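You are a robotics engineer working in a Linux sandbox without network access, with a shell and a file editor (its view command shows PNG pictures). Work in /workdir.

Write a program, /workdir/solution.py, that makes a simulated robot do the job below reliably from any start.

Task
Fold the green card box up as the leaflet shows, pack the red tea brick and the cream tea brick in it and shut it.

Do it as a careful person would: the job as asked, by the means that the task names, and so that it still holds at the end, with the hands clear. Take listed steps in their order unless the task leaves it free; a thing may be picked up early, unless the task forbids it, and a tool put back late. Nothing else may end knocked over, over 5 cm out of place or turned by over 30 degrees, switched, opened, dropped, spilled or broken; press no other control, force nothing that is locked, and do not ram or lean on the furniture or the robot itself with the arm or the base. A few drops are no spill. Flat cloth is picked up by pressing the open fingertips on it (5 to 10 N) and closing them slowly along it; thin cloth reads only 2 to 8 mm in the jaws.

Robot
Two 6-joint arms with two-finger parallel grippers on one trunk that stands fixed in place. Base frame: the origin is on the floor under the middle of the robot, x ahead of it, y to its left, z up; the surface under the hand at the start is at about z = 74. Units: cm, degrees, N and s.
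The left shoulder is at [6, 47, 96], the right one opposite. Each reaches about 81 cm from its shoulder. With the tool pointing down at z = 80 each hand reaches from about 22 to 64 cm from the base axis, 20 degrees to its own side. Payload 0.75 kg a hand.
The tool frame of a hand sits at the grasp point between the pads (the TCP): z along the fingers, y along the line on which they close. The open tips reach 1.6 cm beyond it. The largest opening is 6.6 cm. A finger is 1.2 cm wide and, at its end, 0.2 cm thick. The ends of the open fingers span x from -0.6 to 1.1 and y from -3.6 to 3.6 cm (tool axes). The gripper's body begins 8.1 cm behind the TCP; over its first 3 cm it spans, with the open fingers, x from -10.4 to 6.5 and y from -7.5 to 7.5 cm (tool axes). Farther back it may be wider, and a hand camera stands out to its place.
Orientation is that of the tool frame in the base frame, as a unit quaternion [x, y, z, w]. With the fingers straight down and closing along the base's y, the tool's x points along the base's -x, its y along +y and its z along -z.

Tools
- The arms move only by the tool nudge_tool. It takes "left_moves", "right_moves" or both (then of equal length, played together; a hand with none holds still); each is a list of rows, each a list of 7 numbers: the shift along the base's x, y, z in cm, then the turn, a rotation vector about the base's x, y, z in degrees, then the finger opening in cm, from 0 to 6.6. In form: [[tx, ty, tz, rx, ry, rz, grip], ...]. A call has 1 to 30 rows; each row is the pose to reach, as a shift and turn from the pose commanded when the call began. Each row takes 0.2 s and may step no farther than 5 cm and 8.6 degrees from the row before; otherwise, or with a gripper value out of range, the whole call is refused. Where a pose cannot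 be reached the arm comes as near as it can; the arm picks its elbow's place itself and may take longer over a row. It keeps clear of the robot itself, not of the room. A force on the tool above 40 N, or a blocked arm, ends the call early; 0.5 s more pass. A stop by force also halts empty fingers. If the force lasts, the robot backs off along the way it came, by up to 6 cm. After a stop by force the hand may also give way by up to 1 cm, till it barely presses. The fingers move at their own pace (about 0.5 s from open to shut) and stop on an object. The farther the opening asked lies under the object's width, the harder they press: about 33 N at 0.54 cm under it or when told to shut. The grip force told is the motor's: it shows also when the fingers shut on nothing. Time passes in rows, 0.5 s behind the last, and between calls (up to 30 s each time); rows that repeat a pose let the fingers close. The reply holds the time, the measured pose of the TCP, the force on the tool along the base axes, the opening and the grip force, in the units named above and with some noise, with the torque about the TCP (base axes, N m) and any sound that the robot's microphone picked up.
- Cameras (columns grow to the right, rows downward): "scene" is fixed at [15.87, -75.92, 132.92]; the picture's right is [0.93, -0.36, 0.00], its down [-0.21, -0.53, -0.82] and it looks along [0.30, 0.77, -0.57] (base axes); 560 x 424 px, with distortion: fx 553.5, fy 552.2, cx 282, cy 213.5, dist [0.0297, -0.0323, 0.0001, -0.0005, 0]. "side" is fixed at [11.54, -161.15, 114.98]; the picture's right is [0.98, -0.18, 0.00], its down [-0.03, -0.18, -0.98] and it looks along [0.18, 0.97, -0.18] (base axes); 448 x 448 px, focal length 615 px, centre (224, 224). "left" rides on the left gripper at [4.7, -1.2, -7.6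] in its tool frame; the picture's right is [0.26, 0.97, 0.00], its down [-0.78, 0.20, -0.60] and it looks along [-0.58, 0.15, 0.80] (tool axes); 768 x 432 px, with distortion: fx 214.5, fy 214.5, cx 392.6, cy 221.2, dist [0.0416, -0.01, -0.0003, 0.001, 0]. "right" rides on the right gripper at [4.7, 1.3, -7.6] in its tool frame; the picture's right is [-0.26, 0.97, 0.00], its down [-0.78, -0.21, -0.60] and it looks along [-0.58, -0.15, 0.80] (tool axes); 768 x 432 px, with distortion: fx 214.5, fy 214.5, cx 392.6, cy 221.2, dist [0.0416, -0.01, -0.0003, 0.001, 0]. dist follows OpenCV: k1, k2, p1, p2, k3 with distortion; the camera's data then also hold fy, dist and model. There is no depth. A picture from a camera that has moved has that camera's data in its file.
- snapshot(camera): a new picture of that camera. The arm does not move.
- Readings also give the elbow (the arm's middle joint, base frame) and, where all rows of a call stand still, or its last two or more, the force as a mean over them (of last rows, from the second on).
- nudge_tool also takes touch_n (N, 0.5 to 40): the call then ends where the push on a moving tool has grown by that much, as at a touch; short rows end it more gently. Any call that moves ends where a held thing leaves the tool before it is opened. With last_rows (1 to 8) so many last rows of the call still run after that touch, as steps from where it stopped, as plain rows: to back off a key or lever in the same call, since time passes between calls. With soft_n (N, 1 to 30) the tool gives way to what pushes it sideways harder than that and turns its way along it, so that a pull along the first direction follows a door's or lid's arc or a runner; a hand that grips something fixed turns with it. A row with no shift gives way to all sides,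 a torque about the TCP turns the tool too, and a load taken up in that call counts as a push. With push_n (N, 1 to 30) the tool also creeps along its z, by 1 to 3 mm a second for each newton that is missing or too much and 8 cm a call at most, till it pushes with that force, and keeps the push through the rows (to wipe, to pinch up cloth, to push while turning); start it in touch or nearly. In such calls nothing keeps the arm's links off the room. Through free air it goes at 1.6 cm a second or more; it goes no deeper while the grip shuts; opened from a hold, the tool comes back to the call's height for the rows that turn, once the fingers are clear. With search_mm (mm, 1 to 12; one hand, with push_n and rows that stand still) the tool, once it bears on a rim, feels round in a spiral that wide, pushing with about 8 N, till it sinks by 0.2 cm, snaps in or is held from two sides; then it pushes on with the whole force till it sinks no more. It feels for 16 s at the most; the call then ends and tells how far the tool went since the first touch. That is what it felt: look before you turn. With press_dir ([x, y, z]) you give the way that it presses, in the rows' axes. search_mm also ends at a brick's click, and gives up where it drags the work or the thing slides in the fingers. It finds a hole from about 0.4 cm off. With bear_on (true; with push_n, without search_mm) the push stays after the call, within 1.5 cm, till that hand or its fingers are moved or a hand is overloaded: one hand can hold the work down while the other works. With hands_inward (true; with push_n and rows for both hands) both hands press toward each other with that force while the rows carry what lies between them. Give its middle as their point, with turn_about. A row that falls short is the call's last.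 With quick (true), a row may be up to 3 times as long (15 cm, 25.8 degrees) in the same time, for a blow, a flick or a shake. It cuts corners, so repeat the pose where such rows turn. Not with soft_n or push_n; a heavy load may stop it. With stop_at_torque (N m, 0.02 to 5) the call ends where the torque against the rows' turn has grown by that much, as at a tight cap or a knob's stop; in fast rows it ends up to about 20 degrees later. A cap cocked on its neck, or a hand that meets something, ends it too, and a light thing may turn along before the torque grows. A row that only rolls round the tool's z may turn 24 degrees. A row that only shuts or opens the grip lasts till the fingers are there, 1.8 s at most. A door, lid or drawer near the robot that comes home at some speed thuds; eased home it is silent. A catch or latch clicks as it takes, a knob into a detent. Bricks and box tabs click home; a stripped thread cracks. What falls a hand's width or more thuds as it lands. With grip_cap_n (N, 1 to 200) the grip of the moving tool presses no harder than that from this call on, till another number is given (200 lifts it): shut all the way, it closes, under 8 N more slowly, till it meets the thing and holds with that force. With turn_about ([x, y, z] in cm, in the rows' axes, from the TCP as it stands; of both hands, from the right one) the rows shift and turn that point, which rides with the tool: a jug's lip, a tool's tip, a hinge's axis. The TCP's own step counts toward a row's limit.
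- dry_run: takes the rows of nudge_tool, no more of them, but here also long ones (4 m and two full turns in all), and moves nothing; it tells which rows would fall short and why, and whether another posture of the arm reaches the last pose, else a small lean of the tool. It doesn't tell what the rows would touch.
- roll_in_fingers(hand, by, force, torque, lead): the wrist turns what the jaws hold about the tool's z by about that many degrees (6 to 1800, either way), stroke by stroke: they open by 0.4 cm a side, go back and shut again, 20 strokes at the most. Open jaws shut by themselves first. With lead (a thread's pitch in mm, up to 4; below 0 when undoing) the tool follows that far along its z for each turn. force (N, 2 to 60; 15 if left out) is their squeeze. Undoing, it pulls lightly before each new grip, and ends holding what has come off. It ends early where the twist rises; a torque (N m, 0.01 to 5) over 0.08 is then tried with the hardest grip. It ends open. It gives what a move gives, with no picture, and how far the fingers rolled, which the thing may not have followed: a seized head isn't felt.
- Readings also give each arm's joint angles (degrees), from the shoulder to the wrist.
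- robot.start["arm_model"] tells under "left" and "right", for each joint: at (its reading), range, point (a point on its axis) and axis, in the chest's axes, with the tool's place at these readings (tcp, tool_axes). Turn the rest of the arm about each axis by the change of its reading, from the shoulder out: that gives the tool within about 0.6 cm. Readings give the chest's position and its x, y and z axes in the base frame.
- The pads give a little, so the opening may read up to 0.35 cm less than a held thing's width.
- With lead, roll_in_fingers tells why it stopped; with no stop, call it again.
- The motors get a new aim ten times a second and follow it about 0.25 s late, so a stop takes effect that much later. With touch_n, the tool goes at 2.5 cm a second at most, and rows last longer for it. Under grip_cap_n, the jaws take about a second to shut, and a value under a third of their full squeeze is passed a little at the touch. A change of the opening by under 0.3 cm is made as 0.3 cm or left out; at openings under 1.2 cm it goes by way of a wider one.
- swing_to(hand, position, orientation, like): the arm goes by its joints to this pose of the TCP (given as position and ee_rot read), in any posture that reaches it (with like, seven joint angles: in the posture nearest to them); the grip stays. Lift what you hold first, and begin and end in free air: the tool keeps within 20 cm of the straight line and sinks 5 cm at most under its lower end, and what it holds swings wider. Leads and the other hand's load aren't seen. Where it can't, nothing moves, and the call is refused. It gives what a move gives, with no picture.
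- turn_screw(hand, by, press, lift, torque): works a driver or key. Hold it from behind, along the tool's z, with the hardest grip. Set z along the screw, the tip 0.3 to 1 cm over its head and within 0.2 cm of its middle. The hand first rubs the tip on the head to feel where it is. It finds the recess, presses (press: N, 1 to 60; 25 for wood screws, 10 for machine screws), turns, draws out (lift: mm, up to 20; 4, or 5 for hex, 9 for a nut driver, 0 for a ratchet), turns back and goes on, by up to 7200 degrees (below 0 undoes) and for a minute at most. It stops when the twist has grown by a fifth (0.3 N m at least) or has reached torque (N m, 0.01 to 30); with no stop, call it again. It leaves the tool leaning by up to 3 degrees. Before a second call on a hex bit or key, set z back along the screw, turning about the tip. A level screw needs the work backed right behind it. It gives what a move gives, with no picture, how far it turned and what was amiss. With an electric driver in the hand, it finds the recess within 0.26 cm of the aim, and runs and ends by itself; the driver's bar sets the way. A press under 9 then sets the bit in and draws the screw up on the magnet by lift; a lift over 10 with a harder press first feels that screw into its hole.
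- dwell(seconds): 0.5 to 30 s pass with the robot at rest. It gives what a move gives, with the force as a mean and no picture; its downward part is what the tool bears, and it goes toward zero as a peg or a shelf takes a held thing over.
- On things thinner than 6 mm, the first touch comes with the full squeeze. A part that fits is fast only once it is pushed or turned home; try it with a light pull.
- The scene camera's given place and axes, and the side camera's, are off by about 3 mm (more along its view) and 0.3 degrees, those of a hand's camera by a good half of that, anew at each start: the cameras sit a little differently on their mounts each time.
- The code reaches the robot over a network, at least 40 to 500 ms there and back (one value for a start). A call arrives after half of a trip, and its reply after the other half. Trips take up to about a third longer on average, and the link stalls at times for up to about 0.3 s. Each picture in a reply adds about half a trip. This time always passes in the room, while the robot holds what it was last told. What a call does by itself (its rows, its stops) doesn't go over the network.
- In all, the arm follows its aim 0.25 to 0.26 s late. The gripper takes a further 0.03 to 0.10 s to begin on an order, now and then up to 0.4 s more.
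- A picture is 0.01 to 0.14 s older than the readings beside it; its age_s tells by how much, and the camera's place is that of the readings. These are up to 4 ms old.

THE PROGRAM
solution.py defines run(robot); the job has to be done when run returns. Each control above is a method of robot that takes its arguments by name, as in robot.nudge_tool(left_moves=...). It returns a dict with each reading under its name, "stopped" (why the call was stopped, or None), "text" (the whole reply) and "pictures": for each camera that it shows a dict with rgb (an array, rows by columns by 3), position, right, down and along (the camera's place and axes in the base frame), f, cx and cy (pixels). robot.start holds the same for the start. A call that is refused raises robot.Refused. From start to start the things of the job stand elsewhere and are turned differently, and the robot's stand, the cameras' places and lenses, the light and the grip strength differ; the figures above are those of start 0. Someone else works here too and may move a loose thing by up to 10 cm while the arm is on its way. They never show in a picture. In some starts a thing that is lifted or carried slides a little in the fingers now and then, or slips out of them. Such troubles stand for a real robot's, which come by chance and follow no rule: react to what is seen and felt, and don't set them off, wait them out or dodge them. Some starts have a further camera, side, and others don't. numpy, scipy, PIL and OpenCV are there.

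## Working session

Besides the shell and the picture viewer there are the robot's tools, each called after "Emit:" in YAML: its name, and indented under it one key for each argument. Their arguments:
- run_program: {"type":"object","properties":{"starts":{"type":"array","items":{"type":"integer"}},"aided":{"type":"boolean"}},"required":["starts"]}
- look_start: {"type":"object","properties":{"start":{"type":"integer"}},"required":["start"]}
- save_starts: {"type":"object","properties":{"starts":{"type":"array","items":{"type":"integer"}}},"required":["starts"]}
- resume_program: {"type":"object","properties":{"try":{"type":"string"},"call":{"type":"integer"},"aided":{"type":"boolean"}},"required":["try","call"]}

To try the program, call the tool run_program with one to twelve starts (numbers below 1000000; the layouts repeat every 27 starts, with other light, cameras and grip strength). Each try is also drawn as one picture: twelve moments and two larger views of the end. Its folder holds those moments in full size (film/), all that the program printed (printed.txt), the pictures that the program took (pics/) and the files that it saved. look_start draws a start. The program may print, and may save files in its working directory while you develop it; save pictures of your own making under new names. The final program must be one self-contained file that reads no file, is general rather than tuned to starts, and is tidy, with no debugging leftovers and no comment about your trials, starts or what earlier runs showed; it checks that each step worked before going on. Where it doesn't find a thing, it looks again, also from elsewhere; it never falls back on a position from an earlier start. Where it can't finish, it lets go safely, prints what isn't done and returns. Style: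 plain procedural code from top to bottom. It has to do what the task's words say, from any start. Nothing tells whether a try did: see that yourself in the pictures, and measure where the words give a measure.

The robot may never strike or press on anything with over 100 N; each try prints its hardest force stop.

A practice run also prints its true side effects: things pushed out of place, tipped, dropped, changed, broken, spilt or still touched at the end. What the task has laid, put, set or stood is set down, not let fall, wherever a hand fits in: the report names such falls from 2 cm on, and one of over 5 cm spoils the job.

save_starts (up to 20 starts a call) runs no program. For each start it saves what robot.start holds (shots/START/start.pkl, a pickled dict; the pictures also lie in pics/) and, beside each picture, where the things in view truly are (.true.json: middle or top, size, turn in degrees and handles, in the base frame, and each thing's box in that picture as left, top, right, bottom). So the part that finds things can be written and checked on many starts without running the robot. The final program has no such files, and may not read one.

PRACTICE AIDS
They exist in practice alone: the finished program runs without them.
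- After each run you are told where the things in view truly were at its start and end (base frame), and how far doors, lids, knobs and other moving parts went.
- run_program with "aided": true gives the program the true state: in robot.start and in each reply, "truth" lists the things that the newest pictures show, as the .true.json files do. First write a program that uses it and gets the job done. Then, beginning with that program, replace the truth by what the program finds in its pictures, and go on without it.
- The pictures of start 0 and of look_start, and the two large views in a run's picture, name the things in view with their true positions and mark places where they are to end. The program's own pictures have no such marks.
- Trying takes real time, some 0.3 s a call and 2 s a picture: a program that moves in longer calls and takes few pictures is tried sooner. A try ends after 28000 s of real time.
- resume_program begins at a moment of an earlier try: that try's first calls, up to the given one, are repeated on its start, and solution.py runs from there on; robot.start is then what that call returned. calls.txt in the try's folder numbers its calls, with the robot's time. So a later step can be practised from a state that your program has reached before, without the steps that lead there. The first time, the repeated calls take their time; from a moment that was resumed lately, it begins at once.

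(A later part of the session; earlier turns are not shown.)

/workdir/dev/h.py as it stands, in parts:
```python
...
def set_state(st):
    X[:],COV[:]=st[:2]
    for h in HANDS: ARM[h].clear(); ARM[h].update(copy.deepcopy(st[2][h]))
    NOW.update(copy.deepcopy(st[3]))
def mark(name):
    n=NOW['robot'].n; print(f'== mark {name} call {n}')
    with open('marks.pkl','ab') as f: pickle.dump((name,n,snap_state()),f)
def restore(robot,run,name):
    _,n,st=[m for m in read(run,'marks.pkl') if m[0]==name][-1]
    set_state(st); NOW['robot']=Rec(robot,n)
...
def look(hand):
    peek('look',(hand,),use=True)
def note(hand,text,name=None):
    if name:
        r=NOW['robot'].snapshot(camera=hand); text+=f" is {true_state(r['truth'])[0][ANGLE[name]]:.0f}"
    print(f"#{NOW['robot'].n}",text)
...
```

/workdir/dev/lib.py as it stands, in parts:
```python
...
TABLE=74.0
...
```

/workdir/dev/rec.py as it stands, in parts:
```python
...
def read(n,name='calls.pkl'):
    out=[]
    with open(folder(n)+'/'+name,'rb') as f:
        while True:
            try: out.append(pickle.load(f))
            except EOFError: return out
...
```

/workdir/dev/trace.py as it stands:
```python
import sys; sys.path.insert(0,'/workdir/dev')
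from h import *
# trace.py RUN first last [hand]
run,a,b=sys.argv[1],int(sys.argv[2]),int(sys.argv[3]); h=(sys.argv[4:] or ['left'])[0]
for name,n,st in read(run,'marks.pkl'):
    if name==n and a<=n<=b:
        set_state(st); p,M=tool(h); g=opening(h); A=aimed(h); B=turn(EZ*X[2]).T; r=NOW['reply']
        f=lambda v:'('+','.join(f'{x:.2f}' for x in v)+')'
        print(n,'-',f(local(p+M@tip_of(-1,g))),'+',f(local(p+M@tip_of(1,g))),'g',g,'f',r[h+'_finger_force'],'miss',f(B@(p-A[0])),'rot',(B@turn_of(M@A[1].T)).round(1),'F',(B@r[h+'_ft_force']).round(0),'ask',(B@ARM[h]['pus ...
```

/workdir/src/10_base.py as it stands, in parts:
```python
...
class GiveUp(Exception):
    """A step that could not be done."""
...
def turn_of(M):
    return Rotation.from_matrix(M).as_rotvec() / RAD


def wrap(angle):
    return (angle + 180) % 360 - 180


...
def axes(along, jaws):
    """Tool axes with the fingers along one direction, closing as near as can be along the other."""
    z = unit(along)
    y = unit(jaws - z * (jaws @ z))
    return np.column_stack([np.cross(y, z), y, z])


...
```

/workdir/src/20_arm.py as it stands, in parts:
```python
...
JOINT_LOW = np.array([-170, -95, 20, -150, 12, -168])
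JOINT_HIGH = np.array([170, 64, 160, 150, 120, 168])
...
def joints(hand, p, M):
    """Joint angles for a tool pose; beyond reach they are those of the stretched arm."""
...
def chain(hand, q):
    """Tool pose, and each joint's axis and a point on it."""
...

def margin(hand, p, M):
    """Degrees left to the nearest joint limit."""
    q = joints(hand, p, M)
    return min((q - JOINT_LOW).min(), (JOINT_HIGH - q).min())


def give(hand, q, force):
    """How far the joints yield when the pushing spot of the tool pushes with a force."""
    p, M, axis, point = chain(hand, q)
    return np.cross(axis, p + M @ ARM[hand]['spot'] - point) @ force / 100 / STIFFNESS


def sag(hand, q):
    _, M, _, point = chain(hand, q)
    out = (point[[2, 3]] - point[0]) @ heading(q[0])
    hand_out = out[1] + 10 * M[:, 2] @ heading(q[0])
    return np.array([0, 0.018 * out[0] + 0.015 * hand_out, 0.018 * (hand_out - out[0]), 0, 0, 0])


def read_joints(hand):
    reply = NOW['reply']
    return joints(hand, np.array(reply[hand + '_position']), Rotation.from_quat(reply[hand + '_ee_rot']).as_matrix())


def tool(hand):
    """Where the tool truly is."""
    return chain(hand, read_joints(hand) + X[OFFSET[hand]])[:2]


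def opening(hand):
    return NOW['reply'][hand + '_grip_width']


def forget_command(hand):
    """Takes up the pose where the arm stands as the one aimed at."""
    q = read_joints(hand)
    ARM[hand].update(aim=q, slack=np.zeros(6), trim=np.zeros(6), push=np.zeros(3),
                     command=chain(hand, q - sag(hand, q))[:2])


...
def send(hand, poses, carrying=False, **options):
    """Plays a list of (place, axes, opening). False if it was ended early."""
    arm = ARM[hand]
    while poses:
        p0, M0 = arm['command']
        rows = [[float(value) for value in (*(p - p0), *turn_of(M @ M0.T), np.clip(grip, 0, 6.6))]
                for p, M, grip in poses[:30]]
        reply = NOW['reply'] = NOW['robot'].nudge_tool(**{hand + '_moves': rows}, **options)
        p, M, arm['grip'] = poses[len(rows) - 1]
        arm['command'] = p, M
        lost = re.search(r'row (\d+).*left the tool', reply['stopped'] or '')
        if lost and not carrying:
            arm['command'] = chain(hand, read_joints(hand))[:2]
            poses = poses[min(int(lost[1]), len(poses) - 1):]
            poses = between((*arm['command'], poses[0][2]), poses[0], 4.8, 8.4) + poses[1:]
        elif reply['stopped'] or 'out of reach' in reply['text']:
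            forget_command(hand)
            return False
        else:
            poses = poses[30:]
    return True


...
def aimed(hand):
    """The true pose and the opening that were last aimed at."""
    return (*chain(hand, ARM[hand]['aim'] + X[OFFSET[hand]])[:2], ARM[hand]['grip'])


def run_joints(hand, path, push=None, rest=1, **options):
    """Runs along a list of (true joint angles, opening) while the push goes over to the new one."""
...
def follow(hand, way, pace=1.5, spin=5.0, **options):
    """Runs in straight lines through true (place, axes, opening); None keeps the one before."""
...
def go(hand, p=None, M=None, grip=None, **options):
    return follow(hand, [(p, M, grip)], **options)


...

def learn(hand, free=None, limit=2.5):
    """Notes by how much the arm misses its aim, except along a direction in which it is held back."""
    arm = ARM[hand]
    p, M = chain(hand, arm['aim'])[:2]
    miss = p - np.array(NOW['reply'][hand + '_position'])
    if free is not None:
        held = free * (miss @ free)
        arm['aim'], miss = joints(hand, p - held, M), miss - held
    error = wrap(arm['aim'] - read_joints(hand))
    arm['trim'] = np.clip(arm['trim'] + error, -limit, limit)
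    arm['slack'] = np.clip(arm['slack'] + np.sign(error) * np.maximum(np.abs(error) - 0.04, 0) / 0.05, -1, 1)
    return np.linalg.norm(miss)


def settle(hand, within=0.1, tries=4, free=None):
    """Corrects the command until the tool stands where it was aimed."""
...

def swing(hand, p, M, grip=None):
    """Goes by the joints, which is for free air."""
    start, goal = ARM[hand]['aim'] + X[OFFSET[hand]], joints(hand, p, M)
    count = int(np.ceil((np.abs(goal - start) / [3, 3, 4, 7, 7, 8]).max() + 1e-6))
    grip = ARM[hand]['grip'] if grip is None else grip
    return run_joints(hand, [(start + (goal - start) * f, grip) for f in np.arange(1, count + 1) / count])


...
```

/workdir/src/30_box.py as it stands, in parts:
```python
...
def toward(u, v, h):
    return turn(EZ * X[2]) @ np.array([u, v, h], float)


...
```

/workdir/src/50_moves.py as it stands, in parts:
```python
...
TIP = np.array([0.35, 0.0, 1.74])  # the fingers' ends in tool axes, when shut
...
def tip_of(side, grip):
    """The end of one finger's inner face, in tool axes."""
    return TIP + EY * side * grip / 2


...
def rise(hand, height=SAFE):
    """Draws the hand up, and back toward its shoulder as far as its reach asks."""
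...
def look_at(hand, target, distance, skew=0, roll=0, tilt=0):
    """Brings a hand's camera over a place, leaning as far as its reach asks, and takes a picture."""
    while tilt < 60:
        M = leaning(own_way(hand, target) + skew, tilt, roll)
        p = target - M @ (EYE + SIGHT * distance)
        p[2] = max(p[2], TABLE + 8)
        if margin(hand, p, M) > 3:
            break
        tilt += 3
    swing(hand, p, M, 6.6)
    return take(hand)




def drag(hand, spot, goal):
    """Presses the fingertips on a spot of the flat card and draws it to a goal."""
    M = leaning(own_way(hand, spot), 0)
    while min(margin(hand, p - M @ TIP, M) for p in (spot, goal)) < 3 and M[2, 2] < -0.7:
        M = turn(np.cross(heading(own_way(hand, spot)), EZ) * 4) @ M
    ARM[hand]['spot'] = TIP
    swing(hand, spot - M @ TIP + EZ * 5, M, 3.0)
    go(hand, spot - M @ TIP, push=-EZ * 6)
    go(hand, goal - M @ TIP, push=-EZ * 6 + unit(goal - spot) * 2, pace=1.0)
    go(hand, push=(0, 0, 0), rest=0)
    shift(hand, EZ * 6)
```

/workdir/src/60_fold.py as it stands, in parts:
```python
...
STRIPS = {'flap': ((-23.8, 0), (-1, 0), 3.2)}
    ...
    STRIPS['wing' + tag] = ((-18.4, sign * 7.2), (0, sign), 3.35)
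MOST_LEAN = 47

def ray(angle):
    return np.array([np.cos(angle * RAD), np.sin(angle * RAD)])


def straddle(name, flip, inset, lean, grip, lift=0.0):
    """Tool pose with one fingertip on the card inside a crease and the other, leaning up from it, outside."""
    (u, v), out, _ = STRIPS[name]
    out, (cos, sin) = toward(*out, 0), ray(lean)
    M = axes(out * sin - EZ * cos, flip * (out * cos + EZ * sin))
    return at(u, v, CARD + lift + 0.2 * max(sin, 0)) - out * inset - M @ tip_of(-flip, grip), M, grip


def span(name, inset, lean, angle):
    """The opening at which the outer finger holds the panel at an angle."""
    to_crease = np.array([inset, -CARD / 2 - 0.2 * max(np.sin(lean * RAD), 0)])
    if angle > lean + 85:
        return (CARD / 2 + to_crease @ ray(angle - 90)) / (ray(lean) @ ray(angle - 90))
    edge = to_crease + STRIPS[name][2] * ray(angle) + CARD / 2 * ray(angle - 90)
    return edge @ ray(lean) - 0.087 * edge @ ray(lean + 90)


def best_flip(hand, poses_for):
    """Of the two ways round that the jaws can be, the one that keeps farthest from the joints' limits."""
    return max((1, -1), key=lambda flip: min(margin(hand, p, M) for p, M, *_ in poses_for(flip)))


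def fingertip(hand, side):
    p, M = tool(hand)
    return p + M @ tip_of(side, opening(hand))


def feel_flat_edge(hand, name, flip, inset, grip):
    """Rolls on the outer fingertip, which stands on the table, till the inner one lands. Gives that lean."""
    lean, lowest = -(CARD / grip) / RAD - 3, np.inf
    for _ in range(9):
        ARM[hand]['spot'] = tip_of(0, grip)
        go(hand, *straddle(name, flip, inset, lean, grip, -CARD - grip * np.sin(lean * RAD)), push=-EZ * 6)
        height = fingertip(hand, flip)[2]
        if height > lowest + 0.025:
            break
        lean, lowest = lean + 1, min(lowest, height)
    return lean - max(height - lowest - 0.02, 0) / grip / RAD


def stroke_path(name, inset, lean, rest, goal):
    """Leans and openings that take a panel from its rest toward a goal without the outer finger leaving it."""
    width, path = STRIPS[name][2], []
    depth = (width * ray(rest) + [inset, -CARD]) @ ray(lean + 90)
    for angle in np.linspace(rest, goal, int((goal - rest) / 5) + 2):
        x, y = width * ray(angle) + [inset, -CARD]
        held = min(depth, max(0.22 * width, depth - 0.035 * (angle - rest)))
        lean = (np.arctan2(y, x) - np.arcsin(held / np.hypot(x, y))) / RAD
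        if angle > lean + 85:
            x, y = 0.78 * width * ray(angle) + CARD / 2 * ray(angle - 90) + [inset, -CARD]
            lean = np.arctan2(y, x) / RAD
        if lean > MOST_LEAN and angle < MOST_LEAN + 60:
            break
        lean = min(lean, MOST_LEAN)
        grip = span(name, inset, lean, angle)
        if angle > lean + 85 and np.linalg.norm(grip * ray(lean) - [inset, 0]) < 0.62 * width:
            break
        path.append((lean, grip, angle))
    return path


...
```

```bash
cd /workdir; python - <<'EOF'
s=open('src/20_arm.py').read()
s=s.replace("""            arm['command'] = chain(hand, read_joints(hand))[:2]
""","""            arm['command'] = chain(hand, read_joints(hand) - sag(hand, read_joints(hand)))[:2]
""")
a=s.index('def learn('); b=s.index('def swing(')
s=s[:a]+'''def settle(hand, within=0.12, tries=3):
    """Corrects the command till the tool stands where it was aimed; each joint comes in again from the same side."""
    arm = ARM[hand]
    for _ in range(tries):
        goal, (p, M) = aimed(hand), tool(hand)
        error = wrap(arm['aim'] - read_joints(hand))
        if np.linalg.norm(goal[0] - p) < within and np.linalg.norm(turn_of(goal[1] @ M.T)) < 8 * within:
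            return True
        if np.abs(error).max() > 3:
            forget_command(hand)
            go(hand, *goal)
            continue
        arm['trim'] = np.clip(arm['trim'] + error, -2.5, 2.5)
        q, back = joints(hand, *goal[:2]), np.where(arm['slack'] < 0, 0.3, -0.3)
        run_joints(hand, [(q + back * f, goal[2]) for f in (1, 1, 0.5, 0)])
    return np.linalg.norm(aimed(hand)[0] - tool(hand)[0]) < 3 * within


'''+s[b:]
open('src/20_arm.py','w').write(s)
s=open('src/60_fold.py').read()
a=s.index('def span('); b=s.index('def best_flip')
s=s[:a]+'''def astride(name, flip, angle, radius, grip):
    """Tool pose with the fingers on either face of a panel, their tips at a radius from its crease."""
    (u, v), out, _ = STRIPS[name]
    out, (cos, sin) = toward(*out, 0), ray(angle)
    along = out * cos + EZ * sin
    M = axes(-along, flip * (out * sin - EZ * cos))
    return at(u, v, CARD / 2) + along * radius - M @ TIP, M, grip


'''+s[b:]
s=s[:s.index('def stroke_path')]+'''def prise(hand, name, flip):
    """Grips from the card inside the crease to the panel's edge, and turns the hand up about the inner fingertip."""
    (u, v), out, width = STRIPS[name]
    out, rest = toward(*out, 0), X[ANGLE[name]]
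    flat = rest < 4
    inset = min(5.8 - width * np.cos(rest * RAD), 1.2 + rest / 16)
    lean, span = -5.5 if flat else -1, inset + width * np.cos(rest * RAD)
    go(hand, *straddle(name, flip, inset, lean, span + 0.7, width * np.sin(rest * RAD) + 0.9), pace=2.0)
    settle(hand)
    if flat:
        lean = feel_flat_edge(hand, name, flip, inset, span + 0.7)
    ARM[hand]['spot'] = tip_of(-flip, span)
    go(hand, *straddle(name, flip, inset, lean, span + 0.7), push=-EZ * 3, rest=0)
    go(hand, push=-EZ * 16, rest=0)
    go(hand, *straddle(name, flip, inset, lean, span - 0.2)[:2], width - 1.4, push=-EZ * 17 - out * 3,
       grip_cap_n=14 if rest < 20 else 12)
    caught=opening(hand)
    follow(hand, [(*straddle(name, flip, inset, lean + (MOST_LEAN - lean) * f, span - 0.2 + (width - span) * f)[:2], None)
                  for f in np.linspace(0, 1, 10)[1:]], spin=6)
    note(hand, f'prise {name} rest {rest:.0f} a {inset:.1f} lean {lean:.1f} span {span:.2f} got {caught}->{opening(hand)} f {NOW["reply"][hand+"_finger_force"]}', name)
    inset = (at(u, v, 0) - fingertip(hand, -flip)) @ out
    follow(hand, [straddle(name, flip, inset, lean, grip) for lean, grip in
                  zip(np.linspace(MOST_LEAN, 30, 5), np.linspace(opening(hand), 6.2, 5))],
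           push=-EZ * 5, grip_cap_n=200, rest=0)
    follow(hand, [straddle(name, flip, inset, 30, 6.2, 0.5)], push=(0, 0, 0), rest=0)
    follow(hand, [straddle(name, flip, inset, 30, 6.2, 5), straddle(name, flip, 3.0, 0, 6.6, 6)], pace=2.0, spin=7)


def bend(hand, name, flip, goal):
    """Pinches a raised panel by its faces and turns it about its crease."""
    width, rest = STRIPS[name][2], X[ANGLE[name]]
    start = max(rest, 38)
    radius = max(1.1, 1.2 / np.tan(rest * RAD) + 0.3)
    goal = goal if radius < 1.4 else min(goal, 125)
    follow(hand, [astride(name, flip, start, width + 2.5, 2.0), astride(name, flip, rest, width + 0.5, 2.0)], pace=2.0, spin=7)
    settle(hand, 0.2)
    go(hand, *astride(name, flip, start, radius, 2.0))
    go(hand, grip=0)
    ARM[hand]['spot'] = TIP + EZ * radius
    caught=opening(hand)
    follow(hand, [astride(name, flip, angle, radius, 0) for angle in np.linspace(start, goal, 18)], push=-EZ * 7, spin=7, rest=15)
    note(hand, f'bend {name} rest {rest:.0f} r {radius:.1f} got {caught}->{opening(hand)} F {NOW["reply"][hand+"_ft_force"]} want {goal}', name)
    back = 0.6 * goal - 3
    follow(hand, [astride(name, flip, angle, radius, 0) for angle in np.linspace(goal, back, 9)], push=(0, 0, 0), spin=8, rest=0)
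    go(hand, grip=2.4)
    follow(hand, [astride(name, flip, back, width + 1, 2.4), straddle(name, flip, 3.0, 0, 6.6, 6)], pace=2.0, spin=7)


def fold_strip(hand, name, goal, enough):
    """Bends a panel up to an angle, so that it springs back to no less than enough."""
    flip = best_flip(hand, lambda flip: [astride(name, flip, angle, 1.5, 0) for angle in (40, 65, 90, 115, 140)])
    swing(hand, *straddle(name, flip, 3.0, 0, 6.6, 6))
    for attempt in range(6):
        look(hand)
        if X[ANGLE[name]] >= enough:
            return
        if X[ANGLE[name]] < 33:
            prise(hand, name, flip)
        else:
            bend(hand, name, flip, goal)
    raise GiveUp(f'the {name} is not folded')
'''
s=s.replace('MOST_LEAN = 47','MOST_LEAN = 42')
open('src/60_fold.py','w').write(s)
EOF
cat > dev/t4.py <<'EOF'
import sys; sys.path.insert(0,'/workdir/dev')
from h import *
set_state([m for m in read(19,'marks.pkl') if m[0]=='cal'][-1][2])
for pose in ((39,12.7,-76.5),(38,17,-76.5),(43,11,-50),(40,14,-50),(42,14,-65)):
    X[:3]=pose; print(pose)
    for name in STRIPS:
        o=[]
        for f in (1,-1):
            P=[astride(name,f,a,1.5,0) for a in (38,52,65,90,115,128,141)]
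            o.append([round(margin('left',p,M)) for p,M,_ in P])
        print('  ',name,o,[joints('left',*astride(name,1,a,1.5,0)[:2]).round().tolist() for a in (38,141)])
EOF
python dev/t4.py
```

```text
(39, 12.7, -76.5)
   flap [[19, 17, 16, 19, 36, 28, 19], [17, 16, 15, 19, 37, 29, 20]] [[16.0, 32.0, 141.0, -82.0, 53.0, 82.0], [-42.0, 45.0, 99.0, 27.0, 82.0, -70.0]]
   side+ [[-21, -18, -1, 17, 23, 22, 19], [-21, -18, 1, 18, -9, 10, 19]] [[-26.0, 85.0, 12.0, -36.0, 122.0, 42.0], [-58.0, 45.0, 98.0, 76.0, 49.0, -41.0]]
   wing+ [[2, 13, 23, 29, 9, 18, 23], [2, 14, 23, 29, 0, 18, 21]] [[-11.0, 62.0, 60.0, -20.0, 106.0, 68.0], [-47.0, 32.0, 137.0, 111.0, 46.0, -77.0]]
   side- [[21, 26, 7, 10, 21, 13, 5], [20, 26, 30, 29, 20, 12, 4]] [[-79.0, 43.0, 105.0, 66.0, 60.0, 128.0], [-36.0, 59.0, 66.0, -36.0, 93.0, -129.0]]
   wing- [[14, 13, 14, 17, 38, 30, 21], [16, 14, 15, 18, 38, 29, 20]] [[-80.0, 32.0, 146.0, 84.0, 52.0, 94.0], [-19.0, 43.0, 103.0, -25.0, 81.0, -108.0]]
(38, 17, -76.5)
   flap [[20, 17, 17, 17, 36, 32, 23], [19, 16, 15, 16, 34, 32, 23]] [[26.0, 32.0, 140.0, -72.0, 54.0, 81.0], [-38.0, 41.0, 108.0, 30.0, 76.0, -71.0]]
   side+ [[-21, -6, 7, 23, 24, 26, 23], [-21, -4, 9, 24, -11, 17, 23]] [[-23.0, 85.0, 12.0, -34.0, 123.0, 45.0], [-56.0, 41.0, 108.0, 83.0, 47.0, -50.0]]
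   wing+ [[5, 16, 26, 26, 5, 17, 15], [5, 17, 26, 26, 4, 17, 14]] [[-7.0, 59.0, 67.0, -16.0, 103.0, 73.0], [-41.0, 31.0, 145.0, 122.0, 49.0, -85.0]]
   side- [[25, 32, 12, 12, 26, 19, 10], [24, 31, 27, 31, 25, 18, 9]] [[-79.0, 39.0, 116.0, 69.0, 57.0, 120.0], [-33.0, 54.0, 78.0, -34.0, 89.0, -123.0]]
   wing- [[6, 4, 6, 14, 33, 32, 23], [7, 5, 7, 14, 34, 32, 23]] [[-81.0, 32.0, 154.0, 90.0, 52.0, 83.0], [-14.0, 41.0, 109.0, -21.0, 79.0, -103.0]]
(43, 11, -50)
   flap [[-6, -8, 1, 17, 35, 26, 16], [-8, -11, 1, 17, 35, 26, 16]] [[-19.0, 39.0, 166.0, -155.0, 74.0, 103.0], [-43.0, 48.0, 91.0, 5.0, 92.0, -85.0]]
   side+ [[-21, -3, 6, 15, 15, 12, 7], [-16, -1, 7, 2, 1, 13, 8]] [[-19.0, 85.0, 12.0, -45.0, 109.0, 26.0], [-56.0, 57.0, 71.0, 55.0, 71.0, -34.0]]
   wing+ [[16, 25, 32, 25, 26, 34, 28], [17, 26, 33, 9, 21, 34, 28]] [[-7.0, 48.0, 93.0, -36.0, 82.0, 62.0], [-60.0, 36.0, 122.0, 65.0, 58.0, -64.0]]
   side- [[1, 9, 14, -9, 10, 11, 5], [-1, 7, 13, 18, 15, 10, 3]] [[-72.0, 63.0, 58.0, 47.0, 86.0, 142.0], [-33.0, 59.0, 66.0, -49.0, 80.0, -142.0]]
   wing- [[23, 32, 34, -9, 31, 33, 26], [23, 31, 35, 23, 32, 33, 25]] [[-82.0, 41.0, 111.0, 45.0, 70.0, 116.0], [-24.0, 38.0, 116.0, -50.0, 65.0, -115.0]]
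(40, 14, -50)
   flap [[-11, -10, -4, 13, 36, 30, 21], [-12, -11, -4, 13, 36, 30, 21]] [[-4.0, 48.0, 171.0, -145.0, 83.0, 118.0], [-43.0, 43.0, 103.0, 6.0, 85.0, -86.0]]
   side+ [[-3, 7, 14, 22, 22, 19, 13], [-1, 8, 15, 3, 5, 20, 14]] [[-17.0, 67.0, 50.0, -42.0, 96.0, 42.0], [-57.0, 51.0, 85.0, 57.0, 67.0, -42.0]]
   wing+ [[20, 29, 36, 21, 22, 27, 29], [20, 29, 37, 11, 22, 25, 28]] [[-4.0, 44.0, 102.0, -34.0, 79.0, 67.0], [-62.0, 34.0, 131.0, 67.0, 56.0, -71.0]]
   side- [[8, 15, 19, -9, 14, 18, 11], [7, 14, 20, 25, 22, 17, 10]] [[-74.0, 56.0, 74.0, 47.0, 82.0, 135.0], [-32.0, 53.0, 81.0, -50.0, 75.0, -135.0]]
   wing- [[26, 35, 30, -7, 27, 30, 29], [26, 35, 31, 18, 28, 32, 28]] [[-86.0, 38.0, 119.0, 44.0, 68.0, 110.0], [-21.0, 35.0, 125.0, -50.0, 62.0, -110.0]]
(42, 14, -65)
   flap [[9, 8, 10, 18, 36, 28, 18], [7, 7, 9, 17, 37, 28, 19]] [[16.0, 32.0, 151.0, -101.0, 53.0, 94.0], [-39.0, 46.0, 97.0, 20.0, 85.0, -75.0]]
   side+ [[-21, -18, 1, 16, 21, 19, 15], [-21, -17, 3, 17, -10, 11, 16]] [[-21.0, 85.0, 12.0, -40.0, 118.0, 37.0], [-55.0, 49.0, 90.0, 68.0, 56.0, -38.0]]
   wing+ [[7, 17, 26, 28, 14, 23, 26], [7, 18, 27, 27, 8, 22, 25]] [[-6.0, 57.0, 72.0, -25.0, 98.0, 66.0], [-49.0, 33.0, 134.0, 95.0, 49.0, -73.0]]
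   side- [[16, 22, 9, 2, 19, 13, 5], [15, 21, 25, 26, 18, 12, 3]] [[-74.0, 48.0, 93.0, 58.0, 67.0, 133.0], [-32.0, 59.0, 66.0, -41.0, 89.0, -133.0]]
   wing- [[24, 21, 20, 12, 37, 31, 23], [26, 23, 21, 19, 38, 31, 22]] [[-79.0, 33.0, 136.0, 68.0, 56.0, 103.0], [-17.0, 41.0, 108.0, -32.0, 76.0, -110.0]]
```

```bash
cd /workdir; cat > src/65_carry.py <<'EOF'
# ---------------------------------------------------------------- moving the box

def with_box_at(pose, function, *arguments):
    """What a function would give if the box stood at another pose."""
    own = X[:3].copy()
    X[:3] = pose
    result = function(*arguments)
    X[:3] = own
    return result


def slide(hand, name, goal):
    """Takes the box by a raised side and slides it to another pose."""
    angle, start = X[ANGLE[name]], X[:3].copy()
    count = int(max(np.linalg.norm(goal[:2] - start[:2]) / 1.5, abs(goal[2] - start[2]) / 5)) + 2
    poses = np.linspace(start, goal, count)
    flip = best_flip(hand, lambda flip: [with_box_at(pose, astride, name, flip, angle, 1.8, 0) for pose in poses])
    rise(hand, TABLE + 8)
    swing(hand, *astride(name, flip, angle, 7, 3))
    settle(hand, 0.3)
    go(hand, *astride(name, flip, angle, 1.8, 3))
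    go(hand, grip=0)
    follow(hand, [with_box_at(pose, astride, name, flip, angle, 1.8, 0) for pose in poses[1:]])
    X[:3] = goal
    go(hand, grip=3)
    go(hand, *astride(name, flip, angle, 7, 3), pace=2.0)
EOF
cat > solution.py <<'EOF'
import sys; sys.path.insert(0,'/workdir/dev')
from h import *
def run(robot):
    restore(robot,30,23); h='left'; look(h)
    for name,goal,enough,pose in (('side-',143,79,None),('side+',141,78,(38,16,-50)),('wing-',145,79,(42,14,-62)),('wing+',138,77,None),('flap',145,79,None)):
        if pose: slide(h,'side-',np.array(pose,float)); look(h)
        try: fold_strip(h,name,goal,enough)
        except GiveUp as e: print(e); break
        mark(name); rise(h)
EOF
```

```text
(no output)
```

Emit:
resume_program:
  try: "runs/030_start20"
  call: 23
  aided: true

```text
start 20: the program ran to its end; ended at 169 s after 73 calls; force stops 0; side effects: none; picture: runs/033_start20/film.png
truly, at the start (base frame, cm): green card box middle [40.9, 8.6, 74.1], turned 14.0 degrees; tea brick middle [40.4, -22.4, 74.8], turned -54.0 degrees; green card box inside top [40.9, 8.8, 74.3], turned 14.0 degrees; tea brick middle [54.5, -25.3, 74.8], turned -113.0 degrees; green card box inner wall middle [44.2, -4.7, 74.1], turned to 0.0 degrees (shut 90.0, open 0.0); green card box left side middle [31.5, 6.4, 74.1], turned to 0.0 degrees (shut 90.0, open 0.0); green card box left front ear middle [33.7, -2.5, 74.1], turned to -0.0 degrees (shut 90.0, open 0.0); green card box wall top middle [43.6, -2.4, 74.1], turned to -0.0 degrees (shut 90.0, open 0.0); green card box left back ear middle [29.4, 15.0, 74.1], turned to 0.0 degrees (shut 90.0, open 0.0); green card box front wall middle [43.1, -0.1, 74.1], turned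 to -0.0 degrees (shut 90.0, open 0.0); green card box back wall middle [38.8, 17.4, 74.1], turned to -0.0 degrees (shut 90.0, open 0.0); green card box left lid wing middle [28.3, 23.8, 74.1], turned to 0.0 degrees (shut 90.0, open 0.0); green card box right front ear middle [52.5, 2.1, 74.1], turned to -0.0 degrees (shut 90.0, open 0.0); green card box lid middle [36.8, 25.6, 74.1], turned to 0.0 degrees (shut 90.0, open 0.0); green card box right side middle [50.4, 10.9, 74.1], turned to 0.0 degrees (shut 90.0, open 0.0); green card box right back ear middle [48.3, 19.6, 74.1], turned to 0.0 degrees (shut 90.0, open 0.0)
truly, at the end (base frame, cm): green card box middle [36.5, 11.4, 74.2], turned 8.0 degrees; tea brick middle [40.4, -22.4, 74.8], turned -54.0 degrees; green card box inside top [36.4, 11.5, 74.3], turned 8.0 degrees; tea brick middle [54.5, -25.3, 74.8], turned -113.0 degrees; green card box left side middle [27.3, 10.1, 75.4], turned to 38.5 degrees (shut 90.0, open 0.0); green card box left back ear middle [26.1, 19.0, 75.4], turned to 0.2 degrees (shut 90.0, open 0.0); green card box left front ear middle [28.5, 1.1, 75.4], turned to 0.1 degrees (shut 90.0, open 0.0); green card box back wall middle [35.3, 20.3, 74.2], turned to -0.0 degrees (shut 90.0, open 0.0); green card box front wall middle [37.6, 2.5, 74.2], turned to 0.0 degrees (shut 90.0, open 0.0); green card box wall top middle [38.0, 0.1, 74.2], turned to -0.0 degrees (shut 90.0, open 0.0); green card box inner wall middle [38.3, -2.2, 74.2], turned to -0.0 degrees (shut 90.0, open 0.0); green card box right side middle [46.1, 12.7, 74.2], turned to 0.1 degrees (shut 90.0, open 0.0); green card box left lid wing middle [25.5, 27.7, 74.2], turned to 0.1 degrees (shut 90.0, open 0.0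); green card box lid middle [34.1, 28.6, 74.2], turned to 0.0 degrees (shut 90.0, open 0.0); green card box right back ear middle [44.9, 21.5, 74.2], turned to 0.1 degrees (shut 90.0, open 0.0); green card box right front ear middle [47.3, 3.6, 74.2], turned to 0.0 degrees (shut 90.0, open 0.0)
truly, parts that move: green card box inner wall turns from 90 (shut) to 0 (open) degrees: 0 at the start, 0 to 0 on the way, -0 at the end; green card box left side turns from 90 (shut) to 0 (open) degrees: 0 at the start, 0 to 99.3 on the way, 38.5 at the end; green card box left front ear turns from 90 (shut) to 0 (open) degrees: -0 at the start, -0 to 0.1 on the way, 0.1 at the end; green card box wall top turns from 90 (shut) to 0 (open) degrees: -0 at the start, -0 to -0 on the way, -0 at the end; green card box left back ear turns from 90 (shut) to 0 (open) degrees: 0 at the start, 0 to 0.2 on the way, 0.2 at the end; green card box front wall turns from 90 (shut) to 0 (open) degrees: -0 at the start, -0 to 0.1 on the way, 0 at the end; green card box back wall turns from 90 (shut) to 0 (open) degrees: -0 at the start, -0 to 0.1 on the way, -0 at the end; green card box left lid wing turns from 90 (shut) to 0 (open) degrees: 0 at the start, 0 to 0.1 on the way, 0.1 at the end
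#24 look TRUE (39.12,12.74,-76.7)  
#26 look TRUE (39.12,12.74,-76.7)  
#38 prise side- rest 0 a 1.2 lean -2.3 span 5.35 got 5.15->2.61 f 0.0 is 0
#42 look TRUE (39.34,12.74,-76.9)  
#53 prise side- rest 0 a 1.2 lean -2.6 span 5.36 got 5.26->4.21 f 5.8 is 28
#57 look TRUE (39.98,12.84,-76.7) s-=24 
#66 prise side- rest 24 a 2.0 lean -1.0 span 5.80 got 5.3->3.55 f 0.5 is 99
#70 look TRUE (40.20,12.80,-76.9) s-=51 
#71 !! ended early: None ['row 3 (row 3: joint 6 at its end (1 is at the shoulder); short by 1.2 cm and 6.0 degrees)']
#72 !! ended early: None ['row 1 (row 1: joint 6 at its end (1 is at the shoulder); short by 1.5 cm and 4.0 degrees)']
#74 !! ended early: None ['row 1 (row 1: joint 6 at its end (1 is at the shoulder); short by 2.0 cm and 6.0 degrees)']
#75 bend side- rest 51 r 1.3 got 0.0->0.0 F [1.6, -2.9, -0.8] want 143 is 51
#79 look TRUE (39.16,12.52,-77.9) s-=47 
#80 !! ended early: None ['row 3 (row 3: joint 6 at its end (1 is at the shoulder); short by 0.9 cm and 6.0 degrees)']
#81 !! ended early: None ['row 1 (row 1: joint 6 at its end (1 is at the shoulder); short by 1.4 cm and 4.0 degrees)']
#83 !! ended early: None ['row 1 (row 1: joint 6 at its end (1 is at the shoulder); short by 1.8 cm and 6.0 degrees)']
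#84 bend side- rest 47 r 1.4 got 0.0->0.0 F [2.3, -2.3, -0.6] want 125 is 47
#85 !! ended early: None ['row 15 (row 15: joint 6 at its end (1 is at the shoulder); short by 0.3 cm and 6.0 degrees)']
#87 !! ended early: None ['row 1 (row 1: joint 6 at its end (1 is at the shoulder); short by 2.1 cm and 3.0 degrees)']
#88 look TRUE (38.12,12.14,-79.3) s-=40 
#89 !! ended early: None ['row 1 (row 1: joint 6 at its end (1 is at the shoulder); short by 1.3 cm and 6.0 degrees)']
#90 !! ended early: None ['row 1 (row 1: joint 6 at its end (1 is at the shoulder); short by 1.1 cm and 4.0 degrees)']
#92 !! ended early: None ['row 1 (row 1: joint 6 at its end (1 is at the shoulder); short by 1.3 cm and 6.0 degrees)']
#93 bend side- rest 40 r 1.7 got 0.0->0.0 F [1.8, -2.3, -1.3] want 125 is 38
#94 !! ended early: None ['row 15 (row 15: joint 6 at its end (1 is at the shoulder); short by 0.4 cm and 6.0 degrees)']
#96 !! ended early: None ['row 1 (row 1: joint 6 at its end (1 is at the shoulder); short by 2.0 cm and 3.0 degrees)']
the side- is not folded
```

```bash
cd /workdir; python dev/trace.py 33 27 37; python dev/trace.py 33 43 52; python - <<'EOF'
s=open('src/20_arm.py').read()
a=s.index('def margin('); b=s.index('def give(')
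s=s[:a]+'''def margin(hand, way):
    """Degrees left to the nearest joint limit along a way through (place, axes, ...)."""
    q = np.unwrap([joints(hand, p, M) for p, M, *_ in way], period=360, axis=0)
    return min((q - JOINT_LOW).min(), (JOINT_HIGH - q).min())


'''+s[b:]
open('src/20_arm.py','w').write(s)
s=open('src/50_moves.py').read()
s=s.replace("margin(hand, p, M) > 3","margin(hand, [(p, M)]) > 3").replace("min(margin(hand, p - M @ TIP, M) for p in (spot, goal))","margin(hand, [(p - M @ TIP, M) for p in (spot, goal)])")
open('src/50_moves.py','w').write(s)
s=open('src/60_fold.py').read()
s=s.replace("min(margin(hand, p, M) for p, M, *_ in poses_for(flip)))","margin(hand, poses_for(flip)))")
open('src/60_fold.py','w').write(s)
EOF
```

```text
27 - (-0.10,-6.28,0.94) + (-0.10,-12.45,0.38) g 6.2 f 0.0 miss (-0.10,0.10,-0.22) rot [-0.3 -0.  -0. ] F [1. 1. 2.] ask [0. 0. 0.]
28 - (-0.10,-6.43,1.16) + (-0.08,-12.60,0.56) g 6.2 f 0.1 miss (-0.09,-0.06,-0.02) rot [0.1 0.2 0.2] F [1. 0. 0.] ask [0. 0. 0.]
29 - (-0.26,-6.49,0.56) + (-0.23,-12.66,-0.04) g 6.2 f 0.1 miss (-0.23,-0.12,-0.03) rot [-0.1  0.3  0.3] F [-1.  0. 12.] ask [ 0.  0. -6.]
30 - (-0.25,-6.49,0.46) + (-0.23,-12.67,-0.04) g 6.2 f 0.1 miss (-0.22,-0.11,-0.03) rot [0.1 0.5 0.2] F [-4. -0.  9.] ask [ 0.  0. -6.]
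31 - (-0.23,-6.49,0.33) + (-0.22,-12.68,-0.05) g 6.2 f 0.1 miss (-0.20,-0.12,-0.04) rot [0.  0.7 0.2] F [-5. -1.  9.] ask [ 0.  0. -6.]
32 - (-0.23,-6.50,0.26) + (-0.21,-12.69,-0.04) g 6.2 f 0.1 miss (-0.21,-0.13,-0.03) rot [0.2 0.4 0.2] F [-5. -1.  9.] ask [ 0.  0. -6.]
33 - (-0.22,-6.50,0.25) + (-0.20,-12.69,0.05) g 6.2 f 0.0 miss (-0.19,-0.13,0.07) rot [0.3 0.5 0.2] F [-6. -3. 11.] ask [ 0.  0. -6.]
34 - (-0.12,-6.43,0.28) + (-0.08,-12.63,0.04) g 6.2 f 0.0 miss (-0.09,-0.06,0.01) rot [-0.1  0.2  0.3] F [2. 1. 6.] ask [ 0.  0. -3.]
35 - (-0.13,-6.42,0.28) + (-0.09,-12.62,-0.00) g 6.2 f 1.1 miss (-0.10,-0.06,-0.01) rot [0.2 0.3 0.3] F [ 0.  1. 16.] ask [  0.   0. -16.]
36 - (-0.12,-6.46,0.27) + (-0.11,-11.61,0.05) g 5.15 f 11.5 miss (-0.10,-0.02,-0.01) rot [0.2 0.3 0.1] F [-1. -3. 15.] ask [ -0.   3. -17.]
37 - (-0.19,-6.67,0.42) + (-0.16,-8.62,2.15) g 2.61 f 0.0 miss (-0.17,0.26,-0.42) rot [0.6 0.7 0.4] F [ 0. -2. 12.] ask [ -0.   3. -17.]
43 - (0.03,-6.61,1.22) + (0.03,-12.66,0.66) g 6.08 f 0.0 miss (0.04,-0.18,0.05) rot [-0.1  0.4  0. ] F [2. 1. 2.] ask [0. 0. 0.]
44 - (-0.01,-6.33,1.23) + (0.03,-12.38,0.63) g 6.08 f 0.0 miss (-0.00,0.10,0.03) rot [ 0.2 -0.6  0.3] F [1. 2. 2.] ask [0. 0. 0.]
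45 - (-0.31,-6.46,0.56) + (-0.27,-12.48,-0.04) g 6.04 f 0.1 miss (-0.28,-0.02,-0.03) rot [0.1 0.3 0.4] F [-4. -1. 13.] ask [ 0.  0. -6.]
46 - (-0.27,-6.47,0.45) + (-0.26,-12.49,-0.04) g 6.04 f 0.0 miss (-0.26,-0.02,-0.04) rot [0.  0.1 0.1] F [-4. -2. 10.] ask [ 0.  0. -6.]
47 - (-0.28,-6.47,0.35) + (-0.27,-12.49,-0.02) g 6.04 f 0.0 miss (-0.27,-0.02,-0.02) rot [0.  0.3 0.1] F [-4. -1.  8.] ask [ 0.  0. -6.]
48 - (-0.27,-6.46,0.27) + (-0.27,-12.50,-0.01) g 6.04 f 0.1 miss (-0.27,-0.02,-0.00) rot [ 0.1  0.  -0. ] F [-4. -3. 11.] ask [ 0.  0. -6.]
49 - (-0.21,-6.33,0.29) + (-0.19,-12.40,-0.02) g 6.08 f 0.2 miss (-0.20,0.09,0.00) rot [ 0.3 -0.1  0.2] F [0. 1. 0.] ask [ 0.  0. -3.]
50 - (-0.24,-6.32,0.27) + (-0.21,-12.36,-0.04) g 6.04 f 0.0 miss (-0.23,0.11,-0.02) rot [ 0.3 -0.1  0.2] F [ 0. -0. 18.] ask [  0.   0. -16.]
51 - (-0.22,-6.41,0.27) + (-0.21,-11.67,0.03) g 5.26 f 11.6 miss (-0.21,-0.02,-0.00) rot [0.  0.3 0.1] F [-4. -5. 18.] ask [ -0.   3. -17.]
52 - (-0.14,-6.89,0.48) + (-0.17,-10.01,3.30) g 4.21 f 5.8 miss (-0.13,-0.54,0.16) rot [-0.1  0.5 -0.9] F [-5. -7. 23.] ask [ -0.   3. -17.]
```

```bash
cd /workdir; python - <<'EOF'
s=open('src/60_fold.py').read()
s=s.replace("return lean - max(height - lowest - 0.02, 0) / grip / RAD","return lean - max(height - lowest, 0) / grip / RAD")
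s=s.replace("""    go(hand, push=-EZ * 16, rest=0)
""","""    go(hand, push=-EZ * 16, rest=0)
    lean -= 0.45
""").replace("""    caught=opening(hand)
    follow(hand, [(*straddle""","""    caught=(opening(hand), round(fingertip(hand,flip)[2]-fingertip(hand,-flip)[2],2))
    follow(hand, [(*straddle""")
open('src/60_fold.py','w').write(s)
EOF
```

```text
(no output)
```

Emit:
resume_program:
  try: "runs/030_start20"
  call: 23
  aided: true

```text
start 20: the program ran to its end; ended at 496 s after 278 calls; force stops 1, the hardest at 56 N; side effects: none; picture: runs/034_start20/film.png
truly, at the start (base frame, cm): green card box middle [40.9, 8.6, 74.1], turned 14.0 degrees; tea brick middle [40.4, -22.4, 74.8], turned -54.0 degrees; green card box inside top [40.9, 8.8, 74.3], turned 14.0 degrees; tea brick middle [54.5, -25.3, 74.8], turned -113.0 degrees; green card box inner wall middle [44.2, -4.7, 74.1], turned to 0.0 degrees (shut 90.0, open 0.0); green card box left side middle [31.5, 6.4, 74.1], turned to 0.0 degrees (shut 90.0, open 0.0); green card box left front ear middle [33.7, -2.5, 74.1], turned to -0.0 degrees (shut 90.0, open 0.0); green card box wall top middle [43.6, -2.4, 74.1], turned to -0.0 degrees (shut 90.0, open 0.0); green card box left back ear middle [29.4, 15.0, 74.1], turned to 0.0 degrees (shut 90.0, open 0.0); green card box front wall middle [43.1, -0.1, 74.1], turned to -0.0 degrees (shut 90.0, open 0.0); green card box back wall middle [38.8, 17.4, 74.1], turned to -0.0 degrees (shut 90.0, open 0.0); green card box left lid wing middle [28.3, 23.8, 74.1], turned to 0.0 degrees (shut 90.0, open 0.0); green card box right front ear middle [52.5, 2.1, 74.1], turned to -0.0 degrees (shut 90.0, open 0.0);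 green card box lid middle [36.8, 25.6, 74.1], turned to 0.0 degrees (shut 90.0, open 0.0); green card box right side middle [50.4, 10.9, 74.1], turned to 0.0 degrees (shut 90.0, open 0.0); green card box right back ear middle [48.3, 19.6, 74.1], turned to 0.0 degrees (shut 90.0, open 0.0)
truly, at the end (base frame, cm): green card box middle [43.6, 12.3, 74.2], turned 30.0 degrees; tea brick middle [40.4, -22.4, 74.8], turned -54.0 degrees; green card box inside top [43.5, 12.5, 74.3], turned 30.0 degrees; tea brick middle [54.5, -25.3, 74.8], turned -113.0 degrees; green card box lid flap middle [31.5, 33.1, 75.8], turned to 82.9 degrees (shut 90.0, open 0.0); green card box lid middle [34.8, 27.4, 74.2], turned to 0.1 degrees (shut 90.0, open 0.0); green card box right lid wing middle [41.2, 31.4, 75.7], turned to 79.4 degrees (shut 90.0, open 0.0); green card box left lid wing middle [28.3, 23.9, 75.7], turned to 83.0 degrees (shut 90.0, open 0.0); green card box back wall middle [39.1, 20.1, 74.2], turned to -0.1 degrees (shut 90.0, open 0.0); green card box right back ear middle [46.1, 24.1, 76.2], turned to -0.9 degrees (shut 90.0, open 0.0); green card box left back ear middle [32.1, 16.0, 76.2], turned to -0.8 degrees (shut 90.0, open 0.0); green card box right side middle [50.5, 16.3, 76.2], turned to 79.9 degrees (shut 90.0, open 0.0); green card box left side middle [36.6, 8.3, 76.2], turned to 80.0 degrees (shut 90.0, open 0.0); green card box front wall middle [48.1, 4.6, 74.2], turned to 0.0 degrees (shut 90.0, open 0.0); green card box right front ear middle [55.1, 8.5, 76.2], turned to -0.9 degrees (shut 90.0, open 0.0); green card box left front ear middle [41.2, 0.4, 76.2], turned to -0.9 degrees (shut 90.0, open 0.0)
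truly, parts that move: green card box inner wall turns from 90 (shut) to 0 (open) degrees: 0 at the start, 0 to 0 on the way, -0 at the end; green card box left side turns from 90 (shut) to 0 (open) degrees: 0 at the start, 0 to 141.2 on the way, 80 at the end; green card box left front ear turns from 90 (shut) to 0 (open) degrees: -0 at the start, -10.3 to -0 on the way, -0.9 at the end; green card box wall top turns from 90 (shut) to 0 (open) degrees: -0 at the start, -0 to -0 on the way, -0 at the end; green card box left back ear turns from 90 (shut) to 0 (open) degrees: 0 at the start, -10.7 to 0 on the way, -0.8 at the end; green card box front wall turns from 90 (shut) to 0 (open) degrees: -0 at the start, -0 to 0.3 on the way, 0 at the end; green card box back wall turns from 90 (shut) to 0 (open) degrees: -0 at the start, -0.5 to 0.2 on the way, -0.1 at the end; green card box left lid wing turns from 90 (shut) to 0 (open) degrees: 0 at the start, 0 to 143.1 on the way, 83 at the end
4.96,-48.6) s+=58 s-=81 
#150 bend side+ rest 58 r 1.1 got 0.2->0.2 F [-1.3, 3.4, 11.6] want 141 is 140
#154 look TRUE (37.74,15.04,-47.8) s+=80 s-=81 
== mark side+ call 154
#163 look TRUE (41.96,14.08,-61.8) s+=80 s-=80 
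#165 look TRUE (41.96,14.08,-61.8) s+=80 s-=80 
#170 !! ended early: None ["row 1 (row 1: the arm would meet the robot's body; short by 0.4 cm and 0.0 degrees)"]
#171 !! ended early: None ["row 1 (row 1: the arm would meet the robot's body; short by 1.4 cm and 2.0 degrees)"]
#175 !! ended early: None ["row 1 (row 1: the arm would meet the robot's body; short by 0.9 cm and 1.0 degrees)"]
#176 !! ended early: stopped in row 2 (left hand): the force on the tool passed its limit at 56 N (the readings are from after the stop); the commanded pose is now the measured one []
#178 prise wing- rest 0 a 1.2 lean -4.2 span 4.56 got (4.41, np.float64(-0.33))->1.83 f 0.0 is 1
#182 look TRUE (42.10,14.02,-62.4) s+=80 s-=80 
#193 prise wing- rest 1 a 1.3 lean -5.2 span 4.62 got (4.13, np.float64(-0.35))->2.92 f 12.7 is 48
#197 look TRUE (43.08,14.00,-63.5) s+=80 s-=80 w-=24 
#203 prise wing- rest 24 a 2.7 lean -1.4 span 5.77 got (5.46, np.float64(-0.13))->2.22 f 1.2 is 131
#207 look TRUE (43.26,14.00,-63.7) s+=80 s-=80 w-=70 
#213 bend wing- rest 70 r 1.1 got 0.2->0.2 F [-10.4, 1.7, 19.4] want 145 is 143
#217 look TRUE (43.44,13.84,-63.4) s+=80 s-=80 w-=83 
== mark wing- call 217
#220 look TRUE (43.44,13.84,-63.4) s+=80 s-=80 w-=83 
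#234 prise wing+ rest 1 a 1.3 lean -2.8 span 4.63 got (4.76, np.float64(-0.24))->2.92 f 13.2 is 47
#238 look TRUE (43.14,13.50,-60.2) s+=80 w+=25 s-=80 w-=83 
#246 prise wing+ rest 25 a 2.8 lean -1.4 span 5.80 got (6.01, np.float64(-0.12))->2.03 f 0.1 is 143
#250 look TRUE (43.20,13.32,-59.5) s+=80 w+=74 s-=80 w-=83 
#256 bend wing+ rest 74 r 1.1 got 0.2->0.2 F [0.1, -0.6, 12.9] want 138 is 138
#260 look TRUE (42.98,13.34,-59.8) s+=80 w+=80 s-=80 w-=83 
== mark wing+ call 260
#263 look TRUE (42.98,13.34,-59.8) s+=80 w+=80 s-=80 w-=83 
#276 prise flap rest 1 a 1.2 lean -3.7 span 4.44 got (4.1, np.float64(-0.25))->3.24 f 6.5 is 47
#280 look TRUE (43.64,12.44,-59.9) flap=25 s+=80 w+=79 s-=80 w-=83 
#286 prise flap rest 25 a 2.8 lean -1.4 span 5.67 got (5.26, np.float64(-0.13))->1.95 f 0.0 is 132
#290 look TRUE (43.82,12.26,-59.8) flap=67 s+=80 w+=79 s-=80 w-=83 
#296 bend flap rest 67 r 1.1 got 0.2->0.2 F [-6.9, 6.1, 15.9] want 145 is 143
#300 look TRUE (43.56,12.32,-60.0) flap=83 s+=80 w+=79 s-=80 w-=83 
== mark flap call 300
```

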